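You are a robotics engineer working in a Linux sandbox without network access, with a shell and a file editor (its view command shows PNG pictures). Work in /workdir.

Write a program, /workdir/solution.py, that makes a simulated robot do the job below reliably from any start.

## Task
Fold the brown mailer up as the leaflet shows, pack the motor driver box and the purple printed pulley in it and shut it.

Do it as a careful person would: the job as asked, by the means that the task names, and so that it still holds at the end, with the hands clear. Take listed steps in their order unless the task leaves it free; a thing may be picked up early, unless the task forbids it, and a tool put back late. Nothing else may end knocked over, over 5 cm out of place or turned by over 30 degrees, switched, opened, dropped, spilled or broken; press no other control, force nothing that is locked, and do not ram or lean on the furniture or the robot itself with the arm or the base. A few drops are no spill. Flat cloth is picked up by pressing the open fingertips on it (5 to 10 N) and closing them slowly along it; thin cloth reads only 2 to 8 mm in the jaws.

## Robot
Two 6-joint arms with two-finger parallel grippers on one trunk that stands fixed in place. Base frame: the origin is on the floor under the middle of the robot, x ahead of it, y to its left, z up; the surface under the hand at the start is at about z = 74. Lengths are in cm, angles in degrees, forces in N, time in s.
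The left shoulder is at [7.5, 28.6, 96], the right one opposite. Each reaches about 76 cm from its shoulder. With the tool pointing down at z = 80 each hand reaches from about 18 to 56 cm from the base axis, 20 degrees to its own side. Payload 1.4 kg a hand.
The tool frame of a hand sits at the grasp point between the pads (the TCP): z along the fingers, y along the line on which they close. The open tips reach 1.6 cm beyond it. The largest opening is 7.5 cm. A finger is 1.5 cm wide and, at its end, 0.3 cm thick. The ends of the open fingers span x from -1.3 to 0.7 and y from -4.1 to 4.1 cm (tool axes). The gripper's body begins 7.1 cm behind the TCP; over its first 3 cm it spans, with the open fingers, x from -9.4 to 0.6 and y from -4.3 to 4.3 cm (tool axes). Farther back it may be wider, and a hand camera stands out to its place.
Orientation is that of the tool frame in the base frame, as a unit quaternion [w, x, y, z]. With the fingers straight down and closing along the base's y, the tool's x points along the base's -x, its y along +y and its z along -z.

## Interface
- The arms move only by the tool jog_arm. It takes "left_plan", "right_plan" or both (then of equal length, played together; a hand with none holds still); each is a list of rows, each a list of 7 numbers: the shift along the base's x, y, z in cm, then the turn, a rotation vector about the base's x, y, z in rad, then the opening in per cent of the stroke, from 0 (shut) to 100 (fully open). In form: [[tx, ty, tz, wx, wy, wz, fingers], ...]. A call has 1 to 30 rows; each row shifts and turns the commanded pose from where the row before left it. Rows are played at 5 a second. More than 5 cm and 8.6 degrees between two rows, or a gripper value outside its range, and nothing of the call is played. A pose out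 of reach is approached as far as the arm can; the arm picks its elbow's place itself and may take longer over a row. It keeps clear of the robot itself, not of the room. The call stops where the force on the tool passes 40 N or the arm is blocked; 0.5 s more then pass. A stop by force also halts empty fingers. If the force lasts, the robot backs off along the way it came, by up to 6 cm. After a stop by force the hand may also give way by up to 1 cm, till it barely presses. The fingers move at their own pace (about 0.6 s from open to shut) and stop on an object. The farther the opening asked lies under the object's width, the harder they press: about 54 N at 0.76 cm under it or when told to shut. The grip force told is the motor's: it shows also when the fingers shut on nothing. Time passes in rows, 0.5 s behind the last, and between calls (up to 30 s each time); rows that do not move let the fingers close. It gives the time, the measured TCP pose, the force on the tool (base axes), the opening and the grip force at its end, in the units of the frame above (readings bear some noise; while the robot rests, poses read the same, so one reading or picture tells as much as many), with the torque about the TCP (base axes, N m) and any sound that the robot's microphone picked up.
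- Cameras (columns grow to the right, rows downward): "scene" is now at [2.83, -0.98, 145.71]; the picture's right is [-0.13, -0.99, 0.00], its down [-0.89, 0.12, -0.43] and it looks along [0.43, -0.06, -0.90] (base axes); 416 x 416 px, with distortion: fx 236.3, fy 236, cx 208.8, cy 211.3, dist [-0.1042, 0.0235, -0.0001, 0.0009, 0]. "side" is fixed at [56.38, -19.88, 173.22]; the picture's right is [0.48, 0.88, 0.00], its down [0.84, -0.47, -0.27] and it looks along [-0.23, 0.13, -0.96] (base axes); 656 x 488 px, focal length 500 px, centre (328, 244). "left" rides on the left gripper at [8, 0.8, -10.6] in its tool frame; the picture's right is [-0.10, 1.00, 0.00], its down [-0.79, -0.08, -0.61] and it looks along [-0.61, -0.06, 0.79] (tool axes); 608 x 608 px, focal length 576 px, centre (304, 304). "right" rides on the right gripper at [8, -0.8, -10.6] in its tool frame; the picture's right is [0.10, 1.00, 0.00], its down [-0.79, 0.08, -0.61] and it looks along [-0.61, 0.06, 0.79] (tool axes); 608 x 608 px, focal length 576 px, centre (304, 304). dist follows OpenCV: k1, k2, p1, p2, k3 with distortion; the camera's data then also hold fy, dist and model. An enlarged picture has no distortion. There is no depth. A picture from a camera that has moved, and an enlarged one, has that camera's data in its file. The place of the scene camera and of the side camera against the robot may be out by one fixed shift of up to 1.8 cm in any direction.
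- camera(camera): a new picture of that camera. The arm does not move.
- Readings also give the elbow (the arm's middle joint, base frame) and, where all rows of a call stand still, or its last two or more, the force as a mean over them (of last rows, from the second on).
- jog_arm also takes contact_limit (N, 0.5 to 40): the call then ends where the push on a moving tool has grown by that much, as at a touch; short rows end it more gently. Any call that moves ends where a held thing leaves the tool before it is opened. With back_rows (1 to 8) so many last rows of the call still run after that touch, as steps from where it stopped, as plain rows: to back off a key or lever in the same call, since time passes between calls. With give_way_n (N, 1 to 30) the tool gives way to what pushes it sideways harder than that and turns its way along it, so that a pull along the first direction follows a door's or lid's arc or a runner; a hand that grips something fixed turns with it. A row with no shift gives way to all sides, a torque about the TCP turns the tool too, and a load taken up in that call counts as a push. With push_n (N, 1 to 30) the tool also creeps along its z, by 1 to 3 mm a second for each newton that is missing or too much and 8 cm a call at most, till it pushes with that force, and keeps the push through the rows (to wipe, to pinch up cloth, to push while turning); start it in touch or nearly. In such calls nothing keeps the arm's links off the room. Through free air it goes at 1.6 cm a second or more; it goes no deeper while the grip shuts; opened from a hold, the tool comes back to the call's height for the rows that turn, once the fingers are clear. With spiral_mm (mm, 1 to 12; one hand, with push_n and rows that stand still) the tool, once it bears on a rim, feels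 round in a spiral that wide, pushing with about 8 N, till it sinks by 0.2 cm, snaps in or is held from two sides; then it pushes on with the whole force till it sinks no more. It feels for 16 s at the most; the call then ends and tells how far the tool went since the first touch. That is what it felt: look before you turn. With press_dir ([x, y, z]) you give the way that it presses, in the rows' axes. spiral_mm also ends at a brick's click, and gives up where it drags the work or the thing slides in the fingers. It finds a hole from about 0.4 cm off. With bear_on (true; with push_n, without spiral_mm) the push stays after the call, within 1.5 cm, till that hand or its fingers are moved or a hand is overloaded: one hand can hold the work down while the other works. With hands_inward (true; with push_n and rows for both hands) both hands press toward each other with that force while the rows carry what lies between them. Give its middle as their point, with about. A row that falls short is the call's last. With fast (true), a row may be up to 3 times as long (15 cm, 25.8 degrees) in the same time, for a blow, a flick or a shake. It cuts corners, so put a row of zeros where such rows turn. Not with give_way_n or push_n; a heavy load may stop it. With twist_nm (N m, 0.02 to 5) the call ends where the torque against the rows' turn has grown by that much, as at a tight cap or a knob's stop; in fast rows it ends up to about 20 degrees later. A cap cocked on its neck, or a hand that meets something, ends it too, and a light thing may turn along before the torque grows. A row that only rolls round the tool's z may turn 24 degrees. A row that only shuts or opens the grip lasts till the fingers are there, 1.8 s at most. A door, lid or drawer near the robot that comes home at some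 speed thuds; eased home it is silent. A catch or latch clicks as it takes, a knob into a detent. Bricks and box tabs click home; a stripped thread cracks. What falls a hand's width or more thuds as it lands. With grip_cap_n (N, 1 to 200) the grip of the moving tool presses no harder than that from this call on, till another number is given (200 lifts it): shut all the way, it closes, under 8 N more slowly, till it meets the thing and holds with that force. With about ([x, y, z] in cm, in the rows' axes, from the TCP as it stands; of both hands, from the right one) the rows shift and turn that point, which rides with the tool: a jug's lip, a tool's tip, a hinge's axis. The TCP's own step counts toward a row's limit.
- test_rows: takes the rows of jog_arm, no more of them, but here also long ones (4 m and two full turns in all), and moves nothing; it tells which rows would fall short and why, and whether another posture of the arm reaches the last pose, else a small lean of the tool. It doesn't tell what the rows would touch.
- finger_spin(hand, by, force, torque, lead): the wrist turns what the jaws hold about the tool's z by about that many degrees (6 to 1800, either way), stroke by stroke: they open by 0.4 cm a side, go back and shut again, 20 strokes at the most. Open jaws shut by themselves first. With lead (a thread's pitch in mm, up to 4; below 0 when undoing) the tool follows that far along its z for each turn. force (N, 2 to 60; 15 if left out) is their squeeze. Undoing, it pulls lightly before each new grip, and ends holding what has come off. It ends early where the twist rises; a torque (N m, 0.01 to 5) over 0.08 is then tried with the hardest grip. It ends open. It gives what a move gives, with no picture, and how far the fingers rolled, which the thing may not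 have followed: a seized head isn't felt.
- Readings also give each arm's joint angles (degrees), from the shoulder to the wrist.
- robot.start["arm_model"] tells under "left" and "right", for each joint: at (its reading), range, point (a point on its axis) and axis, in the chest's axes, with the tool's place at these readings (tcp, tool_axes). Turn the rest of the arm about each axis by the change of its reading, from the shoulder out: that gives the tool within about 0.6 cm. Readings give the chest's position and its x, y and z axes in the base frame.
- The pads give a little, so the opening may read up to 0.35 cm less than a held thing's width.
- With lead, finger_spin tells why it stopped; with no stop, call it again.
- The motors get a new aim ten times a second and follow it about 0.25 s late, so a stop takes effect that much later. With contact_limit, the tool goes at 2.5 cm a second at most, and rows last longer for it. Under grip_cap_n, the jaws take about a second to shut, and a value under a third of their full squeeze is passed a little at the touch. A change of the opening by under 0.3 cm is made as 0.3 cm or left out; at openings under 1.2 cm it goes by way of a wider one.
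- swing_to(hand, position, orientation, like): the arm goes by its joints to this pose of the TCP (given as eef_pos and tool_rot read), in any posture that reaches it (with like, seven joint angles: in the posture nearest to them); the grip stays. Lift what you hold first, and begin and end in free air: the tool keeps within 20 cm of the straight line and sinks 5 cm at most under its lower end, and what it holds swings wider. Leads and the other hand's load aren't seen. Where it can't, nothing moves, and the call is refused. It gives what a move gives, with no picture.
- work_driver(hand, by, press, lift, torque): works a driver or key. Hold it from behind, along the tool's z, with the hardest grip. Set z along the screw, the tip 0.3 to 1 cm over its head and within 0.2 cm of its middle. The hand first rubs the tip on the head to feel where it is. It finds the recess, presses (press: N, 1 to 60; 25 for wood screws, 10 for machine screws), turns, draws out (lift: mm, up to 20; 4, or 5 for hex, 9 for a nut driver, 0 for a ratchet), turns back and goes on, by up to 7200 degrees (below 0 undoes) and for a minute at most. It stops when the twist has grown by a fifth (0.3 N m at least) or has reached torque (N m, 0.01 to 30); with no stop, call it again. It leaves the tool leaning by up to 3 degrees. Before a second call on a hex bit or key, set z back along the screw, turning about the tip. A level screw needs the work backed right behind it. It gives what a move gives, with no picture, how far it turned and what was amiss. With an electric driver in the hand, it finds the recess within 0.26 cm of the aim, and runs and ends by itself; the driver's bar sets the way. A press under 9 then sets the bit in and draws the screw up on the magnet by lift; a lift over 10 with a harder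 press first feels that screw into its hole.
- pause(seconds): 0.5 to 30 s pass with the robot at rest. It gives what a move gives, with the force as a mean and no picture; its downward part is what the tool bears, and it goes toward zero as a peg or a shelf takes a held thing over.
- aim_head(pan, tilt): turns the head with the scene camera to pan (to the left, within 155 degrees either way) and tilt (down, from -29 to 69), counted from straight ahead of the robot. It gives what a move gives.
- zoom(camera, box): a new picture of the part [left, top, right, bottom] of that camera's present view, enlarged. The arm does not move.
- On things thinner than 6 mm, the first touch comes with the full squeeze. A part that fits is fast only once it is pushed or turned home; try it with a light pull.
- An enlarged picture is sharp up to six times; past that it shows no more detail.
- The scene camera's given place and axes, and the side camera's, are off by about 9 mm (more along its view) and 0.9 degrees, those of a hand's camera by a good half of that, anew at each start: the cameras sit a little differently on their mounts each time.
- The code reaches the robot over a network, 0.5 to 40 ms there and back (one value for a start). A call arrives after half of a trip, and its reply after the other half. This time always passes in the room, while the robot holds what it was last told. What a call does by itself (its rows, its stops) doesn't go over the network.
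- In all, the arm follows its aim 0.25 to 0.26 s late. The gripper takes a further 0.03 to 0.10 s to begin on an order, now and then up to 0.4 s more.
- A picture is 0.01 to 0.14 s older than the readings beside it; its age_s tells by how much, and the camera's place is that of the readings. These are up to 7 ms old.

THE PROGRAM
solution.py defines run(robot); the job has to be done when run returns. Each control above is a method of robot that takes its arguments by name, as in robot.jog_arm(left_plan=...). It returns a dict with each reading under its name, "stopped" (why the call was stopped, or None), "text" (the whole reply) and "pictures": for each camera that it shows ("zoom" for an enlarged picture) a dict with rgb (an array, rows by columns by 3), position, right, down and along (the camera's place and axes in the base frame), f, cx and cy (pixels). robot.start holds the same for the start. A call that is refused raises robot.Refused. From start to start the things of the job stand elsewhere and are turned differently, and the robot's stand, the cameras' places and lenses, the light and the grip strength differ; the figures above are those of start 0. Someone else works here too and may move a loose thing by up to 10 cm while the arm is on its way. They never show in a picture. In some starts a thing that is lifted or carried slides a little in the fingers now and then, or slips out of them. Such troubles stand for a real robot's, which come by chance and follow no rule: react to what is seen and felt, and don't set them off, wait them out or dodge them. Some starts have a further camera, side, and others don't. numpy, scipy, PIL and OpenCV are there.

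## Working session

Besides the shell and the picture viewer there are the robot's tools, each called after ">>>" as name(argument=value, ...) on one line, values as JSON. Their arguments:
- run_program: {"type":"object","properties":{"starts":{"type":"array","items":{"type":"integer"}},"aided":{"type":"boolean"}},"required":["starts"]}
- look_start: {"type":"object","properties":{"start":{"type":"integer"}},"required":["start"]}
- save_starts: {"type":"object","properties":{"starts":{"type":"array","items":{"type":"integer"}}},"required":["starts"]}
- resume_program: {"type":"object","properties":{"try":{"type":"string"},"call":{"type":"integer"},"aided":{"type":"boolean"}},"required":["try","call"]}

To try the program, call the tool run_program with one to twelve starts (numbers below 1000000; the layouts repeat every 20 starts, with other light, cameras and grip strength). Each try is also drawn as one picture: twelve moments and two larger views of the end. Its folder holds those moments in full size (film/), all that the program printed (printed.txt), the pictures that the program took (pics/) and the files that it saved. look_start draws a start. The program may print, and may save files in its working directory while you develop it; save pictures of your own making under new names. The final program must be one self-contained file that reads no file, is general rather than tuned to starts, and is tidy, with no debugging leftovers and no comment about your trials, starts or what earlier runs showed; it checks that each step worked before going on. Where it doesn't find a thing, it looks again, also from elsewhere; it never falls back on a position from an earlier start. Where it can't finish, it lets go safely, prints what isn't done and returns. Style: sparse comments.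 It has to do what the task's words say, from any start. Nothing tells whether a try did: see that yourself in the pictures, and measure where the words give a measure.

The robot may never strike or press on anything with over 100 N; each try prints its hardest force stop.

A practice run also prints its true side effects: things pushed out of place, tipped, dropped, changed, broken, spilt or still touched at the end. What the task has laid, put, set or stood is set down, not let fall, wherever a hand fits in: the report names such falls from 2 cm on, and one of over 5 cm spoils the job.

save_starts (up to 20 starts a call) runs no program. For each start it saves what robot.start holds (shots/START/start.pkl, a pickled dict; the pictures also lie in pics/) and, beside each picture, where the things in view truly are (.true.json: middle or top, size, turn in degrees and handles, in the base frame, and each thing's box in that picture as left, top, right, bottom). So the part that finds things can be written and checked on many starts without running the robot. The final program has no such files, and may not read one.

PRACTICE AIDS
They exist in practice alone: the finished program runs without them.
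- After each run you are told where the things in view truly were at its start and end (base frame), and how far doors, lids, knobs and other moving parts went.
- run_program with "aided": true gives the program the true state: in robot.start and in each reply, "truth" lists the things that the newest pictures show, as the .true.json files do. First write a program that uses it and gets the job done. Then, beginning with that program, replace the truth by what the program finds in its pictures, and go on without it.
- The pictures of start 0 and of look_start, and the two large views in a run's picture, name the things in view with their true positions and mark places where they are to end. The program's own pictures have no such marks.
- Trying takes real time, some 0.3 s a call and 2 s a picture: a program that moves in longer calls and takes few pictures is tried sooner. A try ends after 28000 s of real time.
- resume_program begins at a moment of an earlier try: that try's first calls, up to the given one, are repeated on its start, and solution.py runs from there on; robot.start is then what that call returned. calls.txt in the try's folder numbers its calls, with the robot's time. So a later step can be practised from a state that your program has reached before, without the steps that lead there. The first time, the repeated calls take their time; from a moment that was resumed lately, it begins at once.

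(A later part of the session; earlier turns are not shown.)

```bash
cd /workdir; cat dev/exp.py dev/tools.py dev/harness.py
```

```text
from tools import *
W=('wing',RIGHT)
class Job(Base):
    def wing(s):
        s.look(); side=RIGHT
        s.hold(-side,16.5,5,24); s.look()
        s.pry(side,(17.7,13.1),(0,1),2.8,(0,15,0))
        s.release(-side); s.look()
    def G(s,card,back,e,base=0,gap=0,v=9.2,out=0):
        return card.bent(('back',back),('lid',0),('base',base),(W,e)).pose(W,RIGHT,(17.8,v+out,0),tool(0,90,0),gap)
    def back(s):
        side=RIGHT; a=s.arms; s.hold(-side,-1.5,2); s.look(); c=s.card
        P=lambda v,z,g,f=None:s.at(side,(17.8,v,z),(0,42,0),g,(0,g/2+.3,1.6),f)
        a.travel({side:P(14.7,2,5)})
        s.step('push',side,[P(14.4,0.1,5,(0,0,-2)),P(11.5,.1,5,(0,-1,-1)),P(9.6,.3,4)],step=.8)
        s.step('close',side,[P(9.4,.5,2),P(9.2,.6,1)],rest=2)
        s.step('pinch',side,[s.G(c,0,48)],rest=4)
        s.step('t30',side,[s.G(c,t,e) for t,e in((15,45),(30,42))],step=1.5)
        s.step('t65',side,[s.G(c,t,e) for t,e in((48,40),(65,38))],step=1.5)
        s.step('t45',side,[s.G(c,45,38)],step=1.5)
        s.release(-side); s.park(-side); s.report('alone',[side])
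    def carry(s):
        side=RIGHT; c=Card(32,2,0); a=s.arms
        s.step('lift',side,[shifted(a.aim[side],10*Z)],step=1.5,rest=3); s.pic('hang',4,0,26)
        s.step('carry',side,[shifted(s.G(c,40,35),10*Z),s.G(c,40,35)],step=1.5,turn=4)
        s.step('down',side,[s.G(c,32,32)])
        s.step('open',side,[s.G(c,32,32,gap=4)],rest=3)
        s.step('out',side,[s.G(c,32,32,gap=4,out=6)],step=2); s.look()
    def over(s):
        side=RIGHT; a=s.arms; s.hold(-side,0,17.5); s.look()
        def F(t,v=5.2,below=0,angles=(0,50,10)): return s.at(side,(WALL_U+18.5*cos(t)+below*sin(t),v,18.5*sin(t)-below*cos(t)),angles)
        t=s.card.angles['back']
        a.move({side:F(t,14,5)}); s.step('under',side,[F(t,5.2,5)],step=2)
        s.step('t60',side,[F(t,below=2.5) for t in(45,60)],step=2)
        s.step('t90',side,[F(75,below=1.5),F(90,below=.7)],step=2)
        s.step('t120',side,[F(t,angles=(0,40,0)) for t in(105,120)],step=2)
        s.step('t148',side,[F(t,angles=(0,30,-10)) for t in(135,148)],step=2); s.pic('over',0,0,26)
        s.step('t70',side,[F(t,angles=(0,40,0)) for t in(130,110,90)]+[F(70,below=2),F(60,below=3),F(60,14,3)],step=3)
        s.release(-side); s.park(-side); s.look(); s.pic('end',4,0,26)
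    def front(s):
        a=s.arms; s.look(); c=s.card; t=c.angles['back']
        a.move({RIGHT:s.G(c,t,35,gap=6,out=6)}); s.step('in',RIGHT,[s.G(c,t,35,gap=6)],step=2)
        s.step('pinch',RIGHT,[s.G(c,t,35)],rest=4)
        s.step('tilt',RIGHT,[s.G(c,60,35,15),s.G(c,57,35,35)],step=2); s.pic('tilt',0,0,26)
        def L(base,front,gap=0,out=0,side=0):
            return c.bent(('base',base),('front',front)).pose('front',LEFT,(-6.3-out,4.5,-side),rot(Y,-90)@tool(-90,0,15),gap)
        log(a.travel({LEFT:L(35,30,OPEN,7,1.2)},18))
        s.step('in',LEFT,[L(35,30,OPEN,0,1.2)],step=2)
        s.step('pinch',LEFT,[L(35,30,3,0,.5),L(35,30)],rest=4); s.pic('pinch',0,0,26)
        def both(name,states): s.step(name,None,{LEFT:[L(b,f) for b,f,k in states],RIGHT:[s.G(c,k,38,b) for b,f,k in states]},step=1.5,turn=5)
        both('t90',[(18,60,60),(0,90,60)])
        both('t143',[(-12,108,58),(-24,126,56),(-36,144,55)]); s.pic('over',0,0,26)
        both('t75',[(-24,126,56),(-12,105,60),(0,85,65),(0,72,66)])
        s.step('open',None,{LEFT:[L(0,72,4)],RIGHT:[s.G(c,66,38,gap=4)]},rest=3)
        s.step('out',None,{LEFT:[L(0,72,4,7)],RIGHT:[s.G(c,66,38,gap=4,out=6)]},step=2); s.park(); s.look(); s.pic('end',0,0,26)
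    def grip_front(s,front,gap=0,out=0,force=0):
        p=s.card.bent(('front',front)).pose('front',RIGHT,(-6.7-out,5.5,0),rot(Y,-90)@tool(-90,0,28),gap)
        return pushing(RIGHT,p,-force*Z)
    def take(s):
        a=s.arms; s.look()
        a.travel({RIGHT:s.grip_front(80,OPEN,7)},16); s.step('in',RIGHT,[s.grip_front(78,OPEN)],step=2)
        s.step('pinch',RIGHT,[s.grip_front(75)],rest=4); s.H=s.grip_front(75,force=6); s.step('press',RIGHT,[s.H]); s.look()
    def ears(s,side):
        a=s.arms
        for wall,sign,angles in(('front',-1,(-90,0,35)),('back',1,(0,48,0))):
            E=(wall+' ear',side)
            def P(e,up=0,out=0):
                p=s.card.bent((E,e)).frame(E); at=s.card.place.local(p.p+p.R@vec(sign*7.9,side*12.6,-.6))*vec(1,side,1)
                return s.at(side,at+up*Z+out*Y,angles)
            a.travel({side:P(-25,2,5)},9); s.step('start',side,[P(-30)],step=2)
            s.step('e60',side,[P(e) for e in(0,30,60)],step=1.5)
            s.step('e125',side,[P(e) for e in(85,105,125,145)],step=1.5)
            s.step('out',side,[P(100,1,2),P(100,5,7)],step=3)
        s.look(); s.pic('ears',0,4*side,18)
    def rolled(s,side,angle):
        o=s.card.place.point(0,-side*SIDE_V); R=rot(s.card.place.R[:,0],side*angle)
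        return Pose(o+R@(s.H.p-o),R@s.H.R,s.H.gap)
    def raise_(s,side):
        a=s.arms; c=s.card
        def P(v,z,tilt,g,f=None): return s.at(side,(-1.5,v,z),(0,tilt,5),g,(0,-g/2,1.6),f)
        a.travel({side:P(24,2,52,0)},9); s.step('roll',-side,[shifted(s.rolled(side,12),.8*Z)],turn=4); s.pic('roll',0,4*side,22)
        s.step('under',side,[P(23.5,.5,52,0),P(19,.5,52,0)],step=1.5); s.step('down',-side,[s.H],turn=4)
        O=lambda t,tilt,r=9.8:P(SIDE_V+r*cos(t)+.5*sin(t),.14+r*sin(t)-.5*cos(t),tilt,0)
        s.step('o40',side,[O(20,55),O(40,50)],step=1.5)
        s.step('o65',side,[O(52,45),O(65,38)],step=1.5)
        s.H=s.grip_front(93,force=6); s.step('upright',-side,[s.H],turn=4)
        s.step('o90',side,[O(78,30),O(90,20)],step=1.2); s.look(); s.pic('o90',0,4*side,14)
    def inner(s,side,v,z,tilt,g,f=None): return s.at(side,(-1.5,v,z),(0,tilt,5),g,(0,-g/2,1.6),f)
    def half(s,side):
        a=s.arms; P=lambda *x:s.inner(side,*x)
        s.H=s.grip_front(88,force=6); s.step('88',-side,[s.H],turn=4)
        s.step('r30',side,[P(8.6,10,20,1),P(6.8,9.8,20,5.2)],step=.8)
        s.step('r60',side,[P(5.2,8.5,20,5.2)],step=.8)
        s.step('r95',side,[P(4.7,6.6,20,5.3),P(4.9,5.6,20,5.1)],step=.8,rest=2); s.pic('r95',0,4*side,14)
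        p=a.read(-side)._replace(gap=5); s.step('letgo',-side,[p],rest=3); s.step('up',-side,[shifted(p,-7*p.R[:,2])],step=2); s.look()
        def B(t,v=7.3): return s.at(-side,(WALL_U+4.3*cos(t)+.8*sin(t),v,max(4.3*sin(t)-.8*cos(t),1.2)),(0,50,0))
        s.step('round',-side,[s.at(-side,(0,20,12),(0,50,0)),s.at(-side,(12,18,4),(0,50,0)),s.at(-side,(12,8,1.5),(0,50,0))],step=3,turn=7)
        s.step('b70',-side,[B(50),B(70)],step=1)
        s.step('b95',-side,[B(85),B(97)],step=1,rest=2); s.look(); s.pic('upright',0,0,16)
    def lock(s,side):
        a=s.arms; P=lambda *x:s.inner(side,*x)
        s.step('r120',side,[P(5.4,4.0,15,4.4)],step=.8,rest=2)
        s.step('r150',side,[P(6.6,2.5,8,3.1)],step=.8,rest=2); s.pic('r150',0,4*side,14)
        s.step('r170',side,[P(7.9,1.7,0,1.9)],step=.8,rest=2)
        s.step('shut',side,[P(9,1.5,0,0)],rest=5); s.pic('shut',0,4*side,14)
        s.step('down',side,[P(9,1.5,0,0,(0,0,-20))],rest=3); s.step('ease',side,[P(9,1.5,0,0)],rest=1)
        s.step('open',side,[P(7,1.5,0,4)],rest=3); s.look(); s.pic('end',0,4*side,14,('scene','side'))
STAGES=['calibrate','wing','back','carry','over','front','take',('ears',LEFT),('raise_',LEFT),('half',LEFT),('lock',LEFT)]
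from harness import *
from job import *
import job, geo
def true_angles():
    out={}
    for n,t in SPY[0].T.items():
        if 'now' not in t: continue
        w=n.split(); side={'left':LEFT,'right':RIGHT}.get(w[0]); r=' '.join(w[1:] if side else w)
        r={'front wall':'front','back wall':'back','tuck flap':'tuck','lid wing':'wing','outer wall':'outer','wall top':'top','inner wall':'inner'}.get(r,r)
        k=(r,side) if side else r
        if k in PANELS: out[k]=t['now']
    return out
def f1(v,n=1): return ','.join(f'{x:.{n}f}' for x in v)
class Base(job.Job):
    def true_card(s):
        a,b=s.link; t=true_place(); o=b.point(*a.local(t.origin)); return Card(o[0],o[1],t.yaw-a.yaw+b.yaw,true_angles())
    def look(s,tag='look',half=26):
        view=s.eyes.scene(s.card.place.point(3,0,3),half); s.card=s.true_card(); s.keep(view,tag)
    def keep(s,view,tag):
        os.makedirs('v',exist_ok=True); pickle.dump((view.rgb.astype(np.uint8),view.f,view.centre,view.eye,view.axes,s.true_card(),{k:tuple(s.arms.read(k)) for k in NAME}),open(f'v/{SPY[0].n:03d}_{tag}.pkl','wb'))
    def at(s,side,at,angles,gap=0.0,ref=(0,0,1.6),force=None): return s.card.place.pose(side,at,tool(*angles),gap,ref,force)
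    def report(s,name,sides,ref=None):
        a=s.arms; c=s.true_card(); R=s.card.place.R.T; out=[]
        for k in sides:
            r=a.read(k); p=r.p+r.R@(vec(*(ref or(0,0,1.6)))*vec(1,k,1)); F=R@vec(*a.now[NAME[k]+'_force'])
            out.append(f"| {NAME[k][0]} {f1(c.place.local(p))} e{f1(R@a.lag(k))} F{f1(F,0)} w{r.gap:.1f} j{joint_room(k,r):.0f} {geo.contacts(k,r,c)}")
        truth(name,' '.join(out))
        with open('rec.pkl','ab') as f: pickle.dump((SPY[0].n,name,c,{k:tuple(a.read(k)) for k in NAME}),f)
    def step(s,name,side,poses,step=1.0,turn=6,ref=None,**kw):
        goals=poses if side is None else {side:poses}
        ok=s.arms.move(goals,step=step,turn=turn,**kw); s.report(name,goals,ref); return ok
    def pic(s,name,u=0,v=0,half=18,cams=('scene',)):
        t=true_place(); snap(name,t.point(u,v,3),half,cams)
    def holding(s,side,u,v,z=0,force=None): return s.at(side,(u,v,THICK+z),(-90,0,35),OPEN,(0.6,0,1.6),force)
    def hold(s,side,u,v,force=16):
        assert s.arms.travel({side:s.holding(side,u,v,2)})
        s.arms.move({side:[s.holding(side,u,v,0),s.holding(side,u,v,0,(0,0,-force))]},step=1.0)
    def release(s,*sides):
        here={k:s.arms.read(k)._replace(gap=s.arms.aim[k].gap) for k in sides}
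        s.arms.move({k:[p,shifted(p,4*Z)] for k,p in here.items()},step=1.5)
    def tip(s,side,ref=(0,0,1.6)):
        p=s.arms.read(side); return s.card.place.local(p.p+p.R@(vec(*ref)*vec(1,side,1)))*vec(1,side,1)
    def pry(s,side,edge,out,height,angles,gap=6.0,push=13):
        ref=(0.6*np.sign(angles[2]),np.sign(angles[1])*gap/2,1.6); out=vec(*out,0); edge=vec(*edge,0); a=s.arms
        def P(d,z,f=0,fz=0): return s.at(side,edge+d*out+z*Z,angles,gap,ref,-f*out-fz*Z)
        assert a.travel({side:P(1.5,2)})
        s.step('push',side,[P(1.3,0,0,3),P(0,0,push,3)],step=.6,ref=ref)
        z0=s.tip(side,ref)[2]; z=1.4
        for _ in range(6):
            a.move({side:P(0,z,push)},step=.4); h=s.tip(side,ref)[2]-z0
            if h>height-.2: break
            z+=np.clip(.6*(height-h),.3,.8)
        s.report('up',[side],ref)
        a.move({side:P(1.3,h)},step=.8); truth('free')
import os, sys, glob, pickle, time, traceback
sys.path[:0]=['/workdir/src']
from core import *
np.set_printoptions(precision=2, suppress=True, linewidth=220)
LOG=[None]
def log(*a):
    if LOG[0] is None: LOG[0]=open('log.txt','a')
    print(*a,file=LOG[0],flush=True)
import builtins; builtins.note=log
class Spy:
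    """wraps the robot: counts calls, keeps truth, logs odd replies"""
    def __init__(s,robot): s.robot=robot; s.start=robot.start; s.Refused=robot.Refused; s.n=0; s.T={}; s.last=robot.start; s.pic0=robot.start.get('pictures'); s.note(robot.start)
    def note(s,r):
        for t in r.get('truth') or []: s.T[t['name'].replace('brown mailer ','')]=dict(t,t=s.n)
    def __getattr__(s,name):
        f=getattr(s.robot,name)
        def call(**kw):
            r=f(**kw); s.n+=1; s.note(r)
            if name=='camera' and kw['camera']=='scene': s.pic0={**s.pic0,'scene':r['pictures']['scene']}
            if name not in('zoom','camera','test_rows'):
                s.last=r
                extra=[l for l in r['text'].split('\n') if l and not l.startswith(('clock','left_','right_','chest','head','left joints','right joints')) and 'stops so far' not in l]
                if extra or r['stopped']: log('   !!',s.n,r['clock'],r['stopped'],str(extra)[:230].replace('hand out of reach, approached as far as the arm can','OOR'))
            return r
        return call
SPY=[None]
def short(n): return n.replace('left ','L').replace('right ','R').replace('wall','').replace('front ear','fe').replace('back ear','be').replace('lid wing','wing').replace('flap','').replace(' ','')
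SEEN={}
def truth(tag='',more='',full=False):
    s=SPY[0]; t=s.T.get('brown mailer')
    if not t: log(s.n,tag,more); return
    c=t['centre']; m=f"M{c[0]},{c[1]},{t['yaw']+90:.0f}"+(f" z{c[2]-74.15:.1f} t{t['tilt']}" if t['tilt']>1 or c[2]>74.35 else '')
    now={short(n):(t['now'],'' if t['t']==s.n else '?') for n,t in sorted(s.T.items()) if 'now' in t}
    out=[f'{k}={a:.0f}{q}' for k,(a,q) in now.items() if (abs(a)>=1.5 if full else abs(a-SEEN.get(k,0))>=2)]
    SEEN.update({k:a for k,(a,q) in now.items() if full or abs(a-SEEN.get(k,0))>=2})
    log(f"{s.n} {tag}:",*([m] if full or m!=SEEN.get('M') else []),*out,more); SEEN['M']=m
def true_place():
    t=SPY[0].T['brown mailer']; return Place(t['centre'][0],t['centre'][1],t['yaw']+90)
def state(arms,side,box=None,ref=(0,0,1.6)):
    r=arms.read(side); p=r.p+r.R@vec(ref[0],ref[1]*side,ref[2]); R=box.R.T if box else np.eye(3)
    log(f"      {NAME[side][0]} tip{box.local(p) if box else p} e{R@arms.lag(side)} r{np.degrees(turn_between(arms.aim[side].R,r.R)).round(0)} F{(R@vec(*arms.now[NAME[side]+'_force'])).round(0)} w{r.gap} room{joint_room(side,r):.0f}")
def project(pic,P):
    d=np.atleast_2d(P)-pic['position']
    z=d@pic['along']; x=d@pic['right']/z; y=d@pic['down']/z
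    if pic.get('dist') is not None:
        k1,k2,p1,p2,k3=pic['dist']; r2=x*x+y*y; g=1+k1*r2+k2*r2**2+k3*r2**3
        x,y=x*g+2*p1*x*y+p2*(r2+2*x*x),y*g+p1*(r2+2*y*y)+2*p2*x*y
    return np.c_[pic['cx']+pic['f']*x,pic['cy']+pic.get('fy',pic['f'])*y]
def save(name,pic):
    os.makedirs('s',exist_ok=True); cv2.imwrite(f's/{SPY[0].n:03d}_{name}.png',np.ascontiguousarray(pic['rgb'][:,:,::-1]))
def snap(name,P,half=18,cams=('scene',)):
    s=SPY[0]
    for cam in cams:
        if cam not in('left','right') and cam not in s.pic0: continue
        if cam in('left','right'): save(name+cam[0],s.camera(camera=cam)['pictures'][cam]); continue
        pic=s.pic0[cam]; c=project(pic,P)[0]; r=half*pic['f']/((P-pic['position'])@pic['along'])
        H,W=pic['rgb'].shape[:2]
        save(name+cam[1],s.zoom(camera=cam,box=[int(b) for b in(max(0,c[0]-r),max(0,c[1]-r),min(W,c[0]+r),min(H,c[1]+r))])['pictures']['zoom'])
def key(r): return '_'.join(f'{x:.1f}' for x in [r['clock'],*r['left_eef_pos'],*r['right_eef_pos']])
def drive(robot,Job,stages,until=None):
    spy=SPY[0]=Spy(robot); done=[]
    job=Job(spy)
    if robot.start['clock']>1:
        f='/workdir/dev/ck/'+key(robot.start)+'.pkl'
        if not os.path.exists(f):
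            r=robot.start; d=lambda g:np.abs(np.array(list(map(float,os.path.basename(g)[:-4].split('_'))))-np.array(list(map(float,key(r).split('_'))))).max()
            f=min(glob.glob('/workdir/dev/ck/*.pkl'),key=d); log('nearest checkpoint',d(f))
        D=pickle.load(open(f,'rb')); done=D['done']; spy.n=D['n']; spy.pic0=D['pic0']; spy.T={**D['T'],**spy.T}
        for t in spy.T.values():
            if t['t']==0: t['t']=spy.n
        vars(job.arms).update(D['aim'])
        for k,v in D['job'].items():
            if k=='eyes': vars(job.eyes).update(v)
            else: setattr(job,k,v)
        if not hasattr(job,'link'): job.link=(true_place(),job.card.place)
        log('resumed after',done[-1],spy.n)
    for st in stages:
        name=st if isinstance(st,str) else st[0]+str(st[1])
        if name in done: continue
        t0=time.time()
        try:
            getattr(job,st)() if isinstance(st,str) else getattr(job,st[0])(*st[1:])
        except Exception:
            log(traceback.format_exc()[-900:]); truth('error'); return
        done=done+[name]
        if name=='calibrate': job.link=(true_place(),job.card.place)
        job.arms.now=spy.pause(seconds=0.5)
        truth('='+name,full=True)
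        J={k:v for k,v in vars(job).items() if k not in('robot','arms','eyes')}
        if hasattr(job,'eyes'): J['eyes']={k:v for k,v in vars(job.eyes).items() if k not in('robot','arms')}
        pickle.dump(dict(done=done,n=spy.n,aim={k:v for k,v in vars(job.arms).items() if k not in('robot','now')},job=J,pic0=spy.pic0,T=spy.T),open('/workdir/dev/ck/'+key(spy.last)+'.pkl','wb'))
        log(f'CK {name} call {spy.n} clock {spy.last["clock"]:.0f} real {time.time()-t0:.0f}')
        if name==until: break
```

```bash
cd /workdir; cat src/view.py src/eyes.py src/job.py; cat dev/geo.py dev/show.py dev/p.sh dev/l.sh dev/sheet.py
```

```text
from card import *


class View:
    """A picture without distortion, with the place of its camera."""

    def __init__(self, picture):
        self.f, self.centre = picture["f"], vec(picture["cx"], picture["cy"]) - 0.5
        self.eye = vec(*picture["position"])
        u, _, vt = np.linalg.svd(np.array([picture["right"], picture["down"], picture["along"]], float))
        self.axes = u @ vt
        self.rgb = cv2.GaussianBlur(np.asarray(picture["rgb"], np.float32), (0, 0), 0.9)
        r, g, b = np.moveaxis(self.rgb, -1, 0)
        brown = np.clip(((r - b) / (r + 20) - 0.1) / 0.18, 0, 1)
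        self.brown = brown * np.clip((0.1 - np.abs((g - b) / (r + 20) - 0.6 * (r - b) / (r + 20))) / 0.04, 0, 1)
        self.light = np.log(r + g + 30)

    def moved(self, shift, turn):
        other = copy.copy(self)
        other.eye, other.axes = self.eye + shift, self.axes @ Rotation.from_rotvec(turn).as_matrix().T
        return other

    def project(self, points):
        d = (np.atleast_2d(points) - self.eye) @ self.axes.T
        return self.centre + self.f * d[:, :2] / np.maximum(d[:, 2:], 0.1)

    def on_plane(self, pixels, z):
        pixels = np.atleast_2d(pixels)
        d = np.c_[(pixels - self.centre) / self.f, np.ones(len(pixels))] @ self.axes
        return self.eye + d * ((z - self.eye[2]) / d[:, 2:])

    def scale(self, points):
        """Pixels to the centimetre at these points."""
        return self.f / np.maximum((np.atleast_2d(points) - self.eye) @ self.axes[2], 1.0)

    def holds(self, pixels, margin=2):
        return ((pixels > margin) & (pixels < vec(*self.rgb.shape[1::-1]) - 1 - margin)).all(-1)


def sample(image, pixels):
    pixels = pixels.astype(np.float32)
    return cv2.remap(image, pixels[..., 0], pixels[..., 1], cv2.INTER_LINEAR, borderMode=cv2.BORDER_REPLICATE)


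class Edges:
    """The edges of the card that a view should show."""

    def __init__(self, view, card):
        normals = card.R[:, :, 2]
        face = np.sign(np.einsum("ij,ij->i", normals, view.eye - card.t))
        local = np.c_[RIM_AT, face[RIM_PANEL] * THICK / 2]
        P = card.points(RIM_PANEL, local)
        out = np.einsum("nij,nj->ni", card.R[RIM_PANEL][:, :, :2], RIM_OUT)
        along = np.cross(normals[RIM_PANEL], out)
        pixel = view.project(P)
        way = (view.project(P + 0.1 * along) - pixel)[:, ::-1] * (1, -1)
        way /= np.linalg.norm(way, axis=1, keepdims=True) + 1e-9
        spread = np.einsum("ni,ni->n", view.project(P + 0.1 * out) - pixel, way) / (0.1 * view.scale(P))
        way *= np.sign(spread)[:, None]
        bent = np.einsum("ni,ni->n", normals[RIM_PANEL], normals[RIM_BEYOND]) < cos(35)
        keep = np.flatnonzero(view.holds(pixel) & ((RIM_BEYOND < 0) | bent) & (np.abs(spread) > 0.08))
        gap = 0.4 / np.linalg.norm(P[keep] - view.eye, axis=1)
        front = card.hits(view.eye, P[keep] - 0.15 * out[keep])
        front[np.arange(len(keep)), RIM_PANEL[keep]] = np.inf
        keep = keep[front.min(1) > 1 - gap]
        beside = P[keep] + 0.1 * (way[keep] @ view.axes[:2])
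        behind = card.hits(view.eye, beside)
        behind[np.arange(len(keep)), RIM_PANEL[keep]] = np.inf
        self.free = np.isinf(behind.min(1))
        self.panel, self.local, self.pixel, self.way = RIM_PANEL[keep], local[keep], pixel[keep], way[keep]
        self.scale, self.view = view.scale(P[keep]), view

    def strengths(self, offsets):
        """How much the picture looks like each edge at these offsets (cm) across it."""
        at = self.pixel[:, None] + self.way[:, None] * (self.scale[:, None] * offsets)[..., None]
        step = 1.6 * self.way[:, None]
        inner, outer = sample(self.view.brown, at - step), sample(self.view.brown, at + step)
        shade = sample(self.view.light, at - step) - sample(self.view.light, at + step)
        outline = np.maximum(inner - outer, inner * np.clip(shade, 0, 0.6) / 0.6)
        overlap = inner * np.clip(np.abs(shade), 0, 0.25) / 0.25
        return np.where(self.free[:, None], outline, 0.7 * overlap) * self.view.holds(at)

    def find(self, reach):
        """Moves each edge to where the picture shows it, within reach (cm); gives how clearly it shows."""
        offsets = np.linspace(-reach, reach, 2 * int(min(reach * self.scale.max(), 40)) + 3)
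        strength = self.strengths(offsets)
        rating = cv2.GaussianBlur((strength * np.exp(-0.5 * (offsets / reach) ** 2)).astype(np.float32), (5, 1), 1.0)
        best = rating.argmax(1)
        self.found = self.pixel + self.way * (self.scale * offsets[best])[:, None]
        self.weight = np.clip((strength[np.arange(len(best)), best] - 0.15) / 0.35, 0, 1)
        return self.weight

    def misfit(self, view, card):
        d = view.project(card.points(self.panel, self.local)) - self.found
        return self.weight * np.einsum("ni,ni->n", d, self.way) / self.scale


def fit(model, start, spread, reaches):
    """Fits the numbers that `model` turns into (view, card) pairs; `spread` tells how far each may be off."""
    x, spread = np.zeros(len(start)), vec(*spread)
    for reach in reaches:
        edges = [Edges(view, card) for view, card in model(start + x * spread)]
        for e in edges:
            e.find(reach)

        def residuals(x):
            pairs = model(start + x * spread)
            return np.concatenate([e.misfit(*pair) for e, pair in zip(edges, pairs)] + [0.12 * reach * x])

        x = least_squares(residuals, x, loss="cauchy", f_scale=0.25 * reach, max_nfev=6).x
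    shown = np.concatenate([Edges(view, card).find(0.15) for view, card in model(start + x * spread)])
    return start + x * spread, shown.mean()
from view import *


def fingertips(light):
    """Where the two open fingertips lie in a hand camera's picture."""
    window = cv2.normalize(light[150:450], None, 0, 255, cv2.NORM_MINMAX).astype(np.uint8)
    dark = cv2.threshold(window, 0, 1, cv2.THRESH_BINARY_INV + cv2.THRESH_OTSU)[1]
    parts = cv2.connectedComponents(cv2.morphologyEx(dark, cv2.MORPH_OPEN, np.ones((3, 3), np.uint8)))[1]
    tips = []
    for column in (90, 517):
        rows, columns = np.nonzero(parts == parts[-1, column])
        top = rows < rows.min() + 10
        tips.append((columns[top].mean(), rows[top].mean() + 150))
    return np.array(tips)


def camera_mount(side, view, reading, light):
    """The hand camera's place and axes in the tool frame, the place corrected by where it sees the fingertips."""
    eye, axes = reading.R.T @ (view.eye - reading.p), view.axes @ reading.R
    rays = np.c_[(fingertips(light) - view.centre) / view.f, [1, 1]] @ axes
    apart = vec(0, OPEN + 0.38, 0)
    depths = np.linalg.lstsq(np.c_[-rays[0], rays[1]], apart, rcond=None)[0]
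    seen = vec(0.53, 0, 1.5) - depths @ rays / 2
    sound = np.linalg.norm(seen - eye) < 2.0 and np.linalg.norm(np.c_[-rays[0], rays[1]] @ depths - apart) < 0.4
    return (seen if sound else eye), axes


def aligned(view, card):
    """A hand camera's view, moved so that it agrees with the flat blank; and how well it does."""
    cell = 8
    n, margin = view.rgb.shape[0] // cell, int(view.f * np.radians(9) / cell)
    grid = (np.mgrid[-margin:n + margin, -margin:n + margin][::-1].reshape(2, -1).T + 0.5) * cell - 0.5
    shape = np.isfinite(card.hits(view.eye, view.on_plane(grid, TABLE + THICK)).min(1)).reshape(n + 2 * margin, -1)
    brown, light = (cv2.resize(image, (n, n), interpolation=cv2.INTER_AREA) for image in (view.brown, view.light))
    evidence = (brown - 0.5) * (light > np.percentile(light, 80) - 0.6)
    score = cv2.matchTemplate(shape.astype(np.float32), evidence.astype(np.float32), cv2.TM_CCORR)
    down, right = (np.array(np.unravel_index(score.argmax(), score.shape)) - margin) * cell / view.f
    start = np.r_[0, 0, 0, view.axes[1] * right - view.axes[0] * down]
    x, quality = fit(lambda x: [(view.moved(x[:3], x[3:]), card)], start, [1] * 3 + [0.06] * 3, (1.5, 1.2, 0.8, 0.5, 0.3, 0.2))
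    return view.moved(x[:3], x[3:]), quality


class Sighting:
    """A hand's true pose as its camera tells it, with a weight for each direction."""

    def __init__(self, side, reading, view, card, mount):
        self.side, self.reading = side, reading
        self.q = joints(side, reading)[0]
        self.torques = weight_torques(self.q)
        self.R = view.axes.T @ mount[1]
        self.p = view.eye - self.R @ mount[0]
        edges = Edges(view, card)
        edges.find(0.2)

        def misfit(x):
            return edges.misfit(view.moved(x[:3] + np.cross(x[3:], view.eye - self.p), x[3:]), card)

        J = np.array([(misfit(1e-3 * d) - misfit(np.zeros(6))) / 1e-3 for d in np.eye(6)]).T / 0.25
        spread = np.linalg.inv(J.T @ J + 1e-3 * np.eye(6)) + np.diag([0.1] * 3 + [0.004] * 3) ** 2
        self.weight = np.linalg.cholesky(np.linalg.inv(spread)).T

    def misfit(self, error, mount_turn):
        pose = error.true(self.reading, self.q, self.torques)
        return np.r_[self.p - pose.p, turn_between(pose.R @ cv2.Rodrigues(mount_turn)[0], self.R)]


def fit_arms(sightings):
    """Each arm's error and its camera's turn on the mount, and how far each sighting stays off them."""
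    sag = vec(0.1, 0.1, 0.1, 0.65, 0.65, 0.65)
    spread = np.r_[[3] * 6, 0.5 * sag, [0.01] * 3]

    def model(x):
        parts = dict(zip(NAME, x[4:].reshape(2, -1) * spread))
        return {side: (ArmError(side, c[:6], sag + c[6:12], x[:4] * vec(2, 2, 0.5, 1.5)), c[12:]) for side, c in parts.items()}

    def residuals(x):
        arms = model(x)
        return np.concatenate([s.weight @ s.misfit(*arms[s.side]) for s in sightings] + [x])

    arms = model(least_squares(residuals, np.zeros(4 + 2 * len(spread)), loss="soft_l1", f_scale=2.0, max_nfev=12).x)
    return arms, vec(*(np.linalg.norm(s.misfit(*arms[s.side])[:3]) for s in sightings))


class Eyes:
    def __init__(self, robot, arms):
        self.robot, self.arms = robot, arms
        self.head, self.head_error, self.mounts = None, np.zeros(6), {}

    def turn_head(self, pan, tilt):
        self.arms.now = self.robot.aim_head(pan=pan, tilt=tilt)
        self.head, self.head_error = self.robot.camera(camera="scene")["pictures"]["scene"], np.zeros(6)

    def scene(self, point, half):
        """An enlarged picture from the head that reaches `half` centimetres round the point."""
        head = self.head
        shift, turn = self.head_error[:3], cv2.Rodrigues(self.head_error[3:])[0]
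        d = np.array([head["right"], head["down"], head["along"]]) @ turn.T @ (point - head["position"] - shift)
        lens = np.array([[head["f"], 0, head["cx"]], [0, head.get("fy", head["f"]), head["cy"]], [0, 0, 1]], float)
        pixel = cv2.projectPoints(d[None], np.zeros(3), np.zeros(3), lens, vec(*head.get("dist", [0] * 5)))[0].ravel()
        size = min(head["rgb"].shape[:2])
        radius = min(half * head["f"] / d[2], size / 2 - 1)
        x, y = np.clip(pixel, radius, size - radius)
        box = [int(round(b)) for b in (x - radius, y - radius, x + radius, y + radius)]
        return View(self.robot.zoom(camera="scene", box=box)["pictures"]["zoom"]).moved(shift, self.head_error[3:])

    def hand(self, side):
        view = View(self.robot.camera(camera=NAME[side])["pictures"][NAME[side]])
        if side in self.mounts:
            pose, (eye, axes) = self.arms.read(side), self.mounts[side]
            view.eye, view.axes = pose.p + pose.R @ eye, axes @ pose.R.T
        return view


def locate(view, card, reach, yaws):
    """Shifts and turns the card to where its outline holds the brown best; also gives how well (up to 1)."""
    cell, half = 0.6, 62
    n = half + int(reach / cell)
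    grid = np.mgrid[-n:n + 1, -n:n + 1].reshape(2, -1).T * cell + card.place.origin[:2]
    pixels = view.project(np.c_[grid, np.full(len(grid), TABLE)]).reshape(2 * n + 1, -1, 2)
    brown = (sample(view.brown, pixels) * view.holds(pixels)).astype(np.float32)
    best = (-np.inf,)
    for yaw in yaws:
        shape = np.zeros((2 * half + 1,) * 2, np.uint8)
        for outline in card.changed((0, 0, yaw)).outlines():
            cells = (view.on_plane(view.project(outline), TABLE) - card.place.origin)[:, 1::-1] / cell + half
            cv2.fillPoly(shape, [np.round(cells * 16).astype(np.int32)], 1, shift=4)
        border = cv2.dilate(shape, np.ones((7, 7))) - shape
        score = cv2.matchTemplate(brown, (shape / shape.sum() - 0.5 * border / border.sum()).astype(np.float32), cv2.TM_CCORR)
        i, j = np.unravel_index(score.argmax(), score.shape)
        best = max(best, (score[i, j], (i + half - n) * cell, (j + half - n) * cell, yaw))
    return card.changed(best[1:]), best[0]
from eyes import *

FLOOR = Place(0, 0, 0)
SURVEY = [((-2, 14, 16), (0, 0, -15)), ((-2, 14, 8), (0, 15, -10)), ((-2, 16, 5), (0, 45, 0)), ((0, 12, 12), (-45, 0, 0)),
          ((0, 8, 10), (-90, 0, 10)), ((0, 8, 6), (-90, 0, 30)), ((-5, 4, 8), (-90, -20, 0)), ((0, 0, 14), (-120, 0, -10)),
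          ((0, -4, 12), (-90, 0, 10)), ((6, 10, 12), (-30, 20, 10)), ((10, 10, 6), (0, 20, 20)), ((3, 16, 11), (-50, 30, -5))]


class Job:
    def __init__(self, robot):
        self.robot = robot
        self.arms = Arms(robot)
        self.eyes = Eyes(robot, self.arms)
        self.card = None

    def park(self, *sides):
        self.arms.travel({side: FLOOR.pose(side, (27, 40, 18), tool(), OPEN) for side in sides or NAME}, 18)

    def find_blank(self):
        for pan, tilt in ((0, 62), (20, 55), (-20, 55)):
            self.eyes.turn_head(pan, tilt)
            card, match = locate(self.eyes.scene(vec(42, pan / 2, TABLE), 48), Card(38, 0, 0), 35, range(-180, 180, 3))
            view = self.eyes.scene(card.place.point(7, 0), 27)
            x, _ = fit(lambda x: [(view, card.changed(x))], np.zeros(3), (1, 1, 3), (2.0, 1.2, 0.8))
            card = card.changed(x)
            views = [self.eyes.scene(card.place.point(*uv), 15) for uv in ((0, 11), (0, -11), (16, 0))]
            error, quality = fit(lambda x: [(v.moved(x[:3], x[3:]), card) for v in views], np.zeros(6),
                                 [1.5] * 3 + [0.02] * 3, (1.0, 0.6, 0.4, 0.25, 0.2))
            note("blank", card.place.origin, card.place.yaw, match, quality, error[:3], np.degrees(error[3:]))
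            if match > 0.5 and quality > 0.6:
                self.eyes.head_error, self.card = error, card
                return
        raise Failed("the flat mailer was not found")

    def sight_hand(self, side):
        """Looks at the blank with one hand's camera from many postures."""
        shots = []
        self.eyes.mounts.pop(side, None)
        for at, angles in SURVEY:
            pose = self.card.place.pose(side, at, tool(*angles), OPEN)
            if joint_room(side, pose) > 3:
                (self.arms.move if shots else self.arms.travel)({side: pose})
                shots.append((self.arms.reading(side), self.eyes.hand(side)))
        self.park(side)
        reading, view = shots[0]
        mount = self.eyes.mounts[side] = camera_mount(side, view, reading, np.max([v.light for _, v in shots], 0))
        fitted = [(reading, *aligned(view, self.card)) for reading, view in shots]
        note("mount", mount[0], vec(*[q for *_, q in fitted]))
        return [Sighting(side, reading, view, self.card, mount) for reading, view, quality in fitted if quality > 0.5]

    def calibrate(self):
        self.park()
        for _ in range(3):
            self.find_blank()
            sightings = self.sight_hand(LEFT) + self.sight_hand(RIGHT)
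            arms, misses = fit_arms(sightings)
            note("misses", misses, arms[LEFT][0].frame, "sag", arms[LEFT][0].sag, arms[RIGHT][0].sag)
            if all(sum(s.side == side and miss < 0.5 for s, miss in zip(sightings, misses)) >= 5 for side in NAME):
                self.arms.set_errors({side: error for side, (error, _) in arms.items()})
                for side, (_, turn) in arms.items():
                    self.eyes.mounts[side] = (self.eyes.mounts[side][0], self.eyes.mounts[side][1] @ cv2.Rodrigues(turn)[0].T)
                return
        raise Failed("the hands' cameras don't agree with the arms")
from card import *
from scipy.spatial import ConvexHull
def box(x0,x1,y0,y1,z0,z1): return np.array([(x,y,z) for x in(x0,x1) for y in(y0,y1) for z in(z0,z1)],float)
def cyl(c,r,z0,z1): return np.array([(c[0]+r*cos(a),c[1]+r*sin(a),z) for a in range(0,360,30) for z in(z0,z1)],float)
def parts(side,gap):
    P={}
    for n,s in(('f+',side),('f-',-side)):
        P[n]=np.array([(x,s*(gap/2+y),z) for z,xs,t in((1.6,(-.6,.65),.3),(-5.0,(-6.5,.65),2.1),(-7.1,(-8.4,.65),2.1)) for x in xs for y in(0,t)])
    P['body']=box(-9.4,.6,-4.5,4.5,-10.1,-7.1); P['motor']=cyl((-4.42,0),3.2,-20,-10.1)
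    P['cam']=box(7,11.2,.8*side-2.1,.8*side+2.1,-13.6,-9.4); P['rod']=box(-1,8,-.8,.8,-14,-12.5)
    return P
def faces(V):
    h=ConvexHull(V,qhull_options='QJ'); return V[h.simplices]
def cloud(V,d):
    out=[]
    for a,b,c in faces(V):
        n=int(max(np.linalg.norm(b-a),np.linalg.norm(c-a),np.linalg.norm(c-b))/d)+1
        i,j=np.mgrid[0:n+1,0:n+1].reshape(2,-1); k=i+j<=n
        out.append(a+np.outer(i[k]/n,b-a)+np.outer(j[k]/n,c-a))
    P=np.vstack(out); return P[np.unique((P/d*1.5).round(),axis=0,return_index=True)[1]]
_C={}
def clouds(side,gap):
    k=side,round(gap,1)
    if k not in _C: _C[k]={n:cloud(V,.3 if n[0]=='f' else .7) for n,V in parts(*k).items()}
    return _C[k]
def pname(k): return k if isinstance(k,str) else 'RxL'[k[1]+1]+''.join(w[0] for w in k[0].split()[:-1])+k[0].split()[-1]
def pdist(outline,L):
    a=np.array(outline); b=np.roll(a,-1,0); uv=L[:,None,:2]
    t=np.clip(((uv-a)*(b-a)).sum(2)/(((b-a)**2).sum(1)+1e-9),0,1)
    e=np.linalg.norm(uv-a-t[...,None]*(b-a),axis=2).min(1)*~inside(outline,L)
    return np.hypot(e,np.maximum(np.abs(L[:,2])-THICK/2,0))
def contacts(side,pose,card,near=.35):
    out=[]
    for n,C in clouds(side,pose.gap).items():
        W=C@pose.R.T+pose.p
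        if W[:,2].min()<TABLE+near: out.append(f'{n}/T{W[:,2].min()-TABLE:+.1f}')
        for (k,p),R,t in zip(PANELS.items(),card.R,card.t):
            L=(W-t)@R; m=np.abs(L[:,2])<near+.2
            if not m.any(): continue
            d=pdist(p[3],L[m])
            if d.min()<near:
                hit=d<=d.min()+.03; c=C[m][hit]
                out.append(f"{n}/{pname(k)}"+(f"{d.min():.1f}" if d.min()>.04 else '*')+f"@{1.6-c[:,2].mean():.0f}")
    return ' '.join(out)
def clearance(side,pose,card,skip=(),names=None,cap=3.0):
    """least distance of the hand's parts (not the skipped (part initial, panel) pairs) from card and table"""
    best=(cap,'')
    for n,C in clouds(side,pose.gap).items():
        if names and n[0] not in names: continue
        W=C@pose.R.T+pose.p
        if (n[0],'T') not in skip: best=min(best,(W[:,2].min()-TABLE,n+'/T'))
        for (k,p),R,t in zip(PANELS.items(),card.R,card.t):
            if (n[0],k) in skip: continue
            L=(W-t)@R; o=np.array(p[3]); m=(np.abs(L[:,2])<best[0]+.15)&(L[:,:2]>o.min(0)-best[0]).all(1)&(L[:,:2]<o.max(0)+best[0]).all(1)
            if m.any(): best=min(best,(pdist(p[3],L[m]).min(),n+'/'+pname(k)))
    return best
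def render(card,hands,az,el,size=330,half=17,centre=(2,0,6),txt='',extra=()):
    pl=card.place; R=pl.R@rot(Z,az)@rot(Y,el); look,left,up=R.T; c=pl.point(*centre); k=size/2/half
    im=np.full((size,size,3),235,np.uint8); zb=np.full((size,size),1e9,np.float32)
    def pr(P): d=P-c; return np.c_[size/2-k*d@left,size/2-k*d@up,d@look]
    yy,xx=np.mgrid[:size,:size]
    def poly(P,col,edge=True):
        Q=pr(P); n=sum(np.cross(P[i]-P[0],P[i+1]-P[0]) for i in range(1,len(P)-1)); n=n/(np.linalg.norm(n)+1e-9)
        m=np.zeros((size,size),np.uint8); pts=[(Q[:,:2]*8).round().astype(np.int32)]; cv2.fillPoly(m,pts,1,shift=3)
        if edge: cv2.polylines(m,pts,True,2,1,shift=3)
        co=np.linalg.lstsq(np.c_[Q[:,:2],np.ones(len(Q))],Q[:,2],rcond=None)[0]
        z=np.clip(co[0]*xx+co[1]*yy+co[2],Q[:,2].min(),Q[:,2].max()); w=(m>0)&(z<zb+.02); zb[w]=z[w]
        im[w]=np.array(col)*(.55+.45*abs(n@(look*.6-up*.64+left*.48))); im[w&(m==2)]=(30,40,60)
    poly(np.array([pl.point(u,v,-.05) for u,v in((-17,-35),(32,-35),(32,35),(-17,35))]),(215,215,215),False)
    for o in card.outlines(): poly(o,(110,170,225))
    for side,pose in hands.items():
        for n,V in parts(side,pose.gap).items():
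            for f in faces(V): poly(f@pose.R.T+pose.p,{'f+':(80,190,80),'f-':(200,120,60)}.get(n,(140,140,140)),False)
    for V in extra:
        for f in faces(V): poly(f,(200,80,180),False)
    cv2.putText(im,txt,(3,14),0,.45,(0,0,200),1,cv2.LINE_AA); return im
def sheet(ims,cols,path='/workdir/v/a.png'):
    ims=list(ims)+[ims[0]*0]*(-len(ims)%cols)
    cv2.imwrite(path,np.vstack([np.hstack(ims[i:i+cols]) for i in range(0,len(ims),cols)]))
import sys,glob,pickle,os; sys.path[:0]=['/workdir/src','/workdir/dev']
from geo import *
# show.py n1,n2 az:el,az:el [half] [u,v,z]
d=os.environ.get('D') or sorted(glob.glob('/workdir/runs/*'))[-1]; recs=[]
with open(d+'/rec.pkl','rb') as f:
    try:
        while 1: recs.append(pickle.load(f))
    except EOFError: pass
want=sys.argv[1].split(','); views=[tuple(map(float,v.split(':'))) for v in sys.argv[2].split(',')]
half=float(sys.argv[3]) if len(sys.argv)>3 else 15; c=tuple(map(float,sys.argv[4].split(','))) if len(sys.argv)>4 else (0,0,6)
ims=[render(card,{k:Pose(*p) for k,p in h.items()},az,el,300,half,c,f'{n} {name}') for n,name,card,h in recs if str(n) in want or name in want for az,el in views]
sheet(ims,min(4,len(ims)))
#!/bin/bash
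cd /workdir; dev/l.sh "$3"; G=1.3 python3 dev/sheet.py ${1:-4} ${2:-320} "$(ls -d runs/* | tail -1)/s/*"
#!/bin/bash
# l.sh [from-pattern] : log of last run
d=${D:-$(ls -d /workdir/runs/* | tail -1)}; echo $d; sed -n "/${1:-.}/,\$p" $d/log.txt | grep -v ' look ' | cut -c1-${W:-200}; tail -5 $d/printed.txt
import sys,glob,cv2,numpy as np,os
# usage: sheet.py cols size files/globs...
cols,size=int(sys.argv[1]),int(sys.argv[2])
fs=[f for g in sys.argv[3:] for f in sorted(glob.glob(g))]
rows=(len(fs)+cols-1)//cols
W=np.zeros((rows*size,cols*size,3),np.uint8)
for i,f in enumerate(fs):
    im=cv2.imread(f); k=size/max(im.shape[:2]); im=cv2.resize(im,None,fx=k,fy=k,interpolation=cv2.INTER_AREA if k<1 else cv2.INTER_CUBIC)[:size,:size]
    g=float(os.environ.get('G',1))
    if g!=1: im=(255*(im/255)**(1/g)).astype(np.uint8)
    cv2.putText(im,os.path.basename(f)[:-4],(3,im.shape[0]-5),0,0.45,(255,0,0),1,cv2.LINE_AA)
    W[i//cols*size:i//cols*size+im.shape[0],i%cols*size:i%cols*size+im.shape[1]]=im
cv2.imwrite('/workdir/v/a.png',W); print(len(fs),W.shape)
```

View /workdir/start0/pics/000_scene.png

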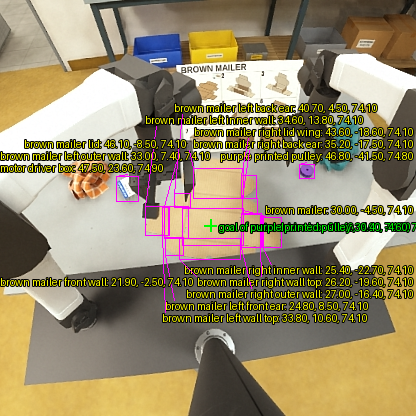

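```bash
cd /workdir; ls v pics; cat runs/041_start8/log.txt | cut -c1-220; ls runs/041_start8 runs/041_start8/s
```

```text
pics:

v:
a.png
all_scene.png
g
ortho.pkl
ortho.png
nearest checkpoint 0.10000000000000053
resumed after raise_1 154
155 88: M31.4,0.5,-2 back=52 front=90 Lbe=84 Lfe=89 Linner=6 Lwing=-11? Louter=82 Ltop=7 Rwing=37? | r -5.6,-5.6,1.2 e1.0,1.4,1.1 F-3,-3,9 w0.2 j43 f+/front*@3 f+/Rfear0.2@6 f-/front0.2@3 f-/Rfear0.2@6
156 r30: Lbe=92 Linner=14 Louter=90 Ltop=18 | l -2.1,9.4,9.1 e-0.6,0.2,0.1 F2,1,2 w5.2 j51 f-/Linner*@0
157 r60: Lbe=95 Ltop=41 | l -2.1,7.9,7.8 e-0.6,0.3,0.2 F-2,6,2 w5.2 j52 f-/Linner*@0
158 r95: Linner=58 Ltop=36 | l -2.0,7.1,5.4 e-0.5,-0.1,0.7 F0,1,4 w5.2 j50 f+/Louter0.1@0 f-/Linner*@0
160 letgo: M31.4,0.4,-2 front=80 | r -5.7,-5.7,1.2 e-0.1,-0.1,-0.1 F-1,-1,0 w5.0 j43 
161 up: | r -5.8,-9.0,7.1 e-0.1,-0.1,-0.3 F1,2,-2 w5.0 j42 
163 round: front=78 | r 12.1,-8.0,1.8 e0.1,0.0,0.3 F-0,0,1 w0.0 j39 
164 b70: M30.8,0.1,-6 z0.3 t2 front=69 Lfe=92 Rwing=45 | r 9.3,-7.0,3.3 e0.6,-0.6,-0.5 F3,-1,-1 w0.0 j41 f+/back*@2 f+/Rbear*@3 f-/back*@2 f-/lid*@2 f-/Rbear0.2@2 f-/Rwing*@5 body/Rwing*@9
165 b95: M30.3,0.5,-8 back=69 front=67 Lbe=89 Lfe=89 Linner=60 Rwing=37 | r 7.9,-7.1,3.9 e0.3,-0.6,-0.5 F2,-2,-1 w0.0 j41 f+/back*@2 f+/Rbear*@3 f-/back*@2 f-/lid*@2 f-/Rbear0.1@2 f-/Rwing*@3 body/Rwing*@9
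168 =half1: M30.3,0.5,-8 back=69 front=67 Lbe=89 Lfe=89 Linner=60 Lwing=-11? Louter=88 Ltop=37 Rwing=37 
CK half1 call 168 clock 224 real 25
169 r120: M30.2,0.2,-8 Linner=76 Ltop=47 | l -1.6,7.2,3.9 e-0.2,-0.6,0.5 F-1,-1,2 w4.4 j52 f+/Lfear*@0 f+/Louter*@1 f-/Linner0.2@0
170 r150: M30.0,-0.1,-9 Linner=100 Ltop=41 | l -1.6,7.7,3.6 e-0.2,-0.9,1.3 F-2,2,8 w3.0 j55 f+/Lfear*@0 f+/Louter*@1 f+/Ltop0.2@3 f-/Linner0.3@0
172 r170: Linner=110 Ltop=37 | l -1.6,7.9,3.7 e-0.2,-1.4,1.9 F-1,3,12 w2.4 j59 f+/Lfear*@1 f+/Louter*@1 f+/Ltop*@3 f+/Linner0.2@3 f-/Linner0.2@0
173 shut: | l -1.6,7.9,3.7 e-0.2,-1.6,2.1 F-2,2,13 w2.4 j58 f+/Lfear*@1 f+/Louter*@1 f+/Ltop*@3 f+/Linner0.2@3 f-/Linner0.3@0
175 down: | l -2.0,8.1,3.3 e1.8,-2.8,4.8 F-2,3,32 w2.4 j58 f+/Lfear0.1@0 f+/Louter*@1 f+/Ltop0.1@3 f-/Linner*@0
176 ease: M30.0,-0.2,-9 | l -1.6,8.0,3.7 e-0.2,-1.6,2.1 F-0,3,14 w2.4 j59 f+/Lfear*@0 f+/Louter*@1 f+/Ltop*@3 f+/Linner0.3@3 f-/Linner0.2@0
177 open: M30.0,0.0,-9 Ltop=33 | l -1.4,7.6,2.9 e0.0,-1.8,1.4 F-0,0,6 w4.0 j58 f+/Louter0.1@0 f-/Linner0.2@0
181 =lock1: M30.0,0.0,-9 back=71 front=66 Lbe=89 Lfe=89 Linner=108 Lwing=-11? Louter=89 Ltop=33 Rwing=37 
CK lock1 call 181 clock 236 real 19
runs/041_start8:
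calls.txt
film
film.png
log.txt
pics
printed.txt
rec.pkl
s
solution.py
v

runs/041_start8/s:
159_r95c.png
167_uprightc.png
171_r150c.png
174_shutc.png
179_endc.png
180_endi.png
```

```bash
cd /workdir; G=1.3 python3 dev/sheet.py 3 400 "runs/041_start8/s/*"
```

```text
6 (800, 1200, 3)
```

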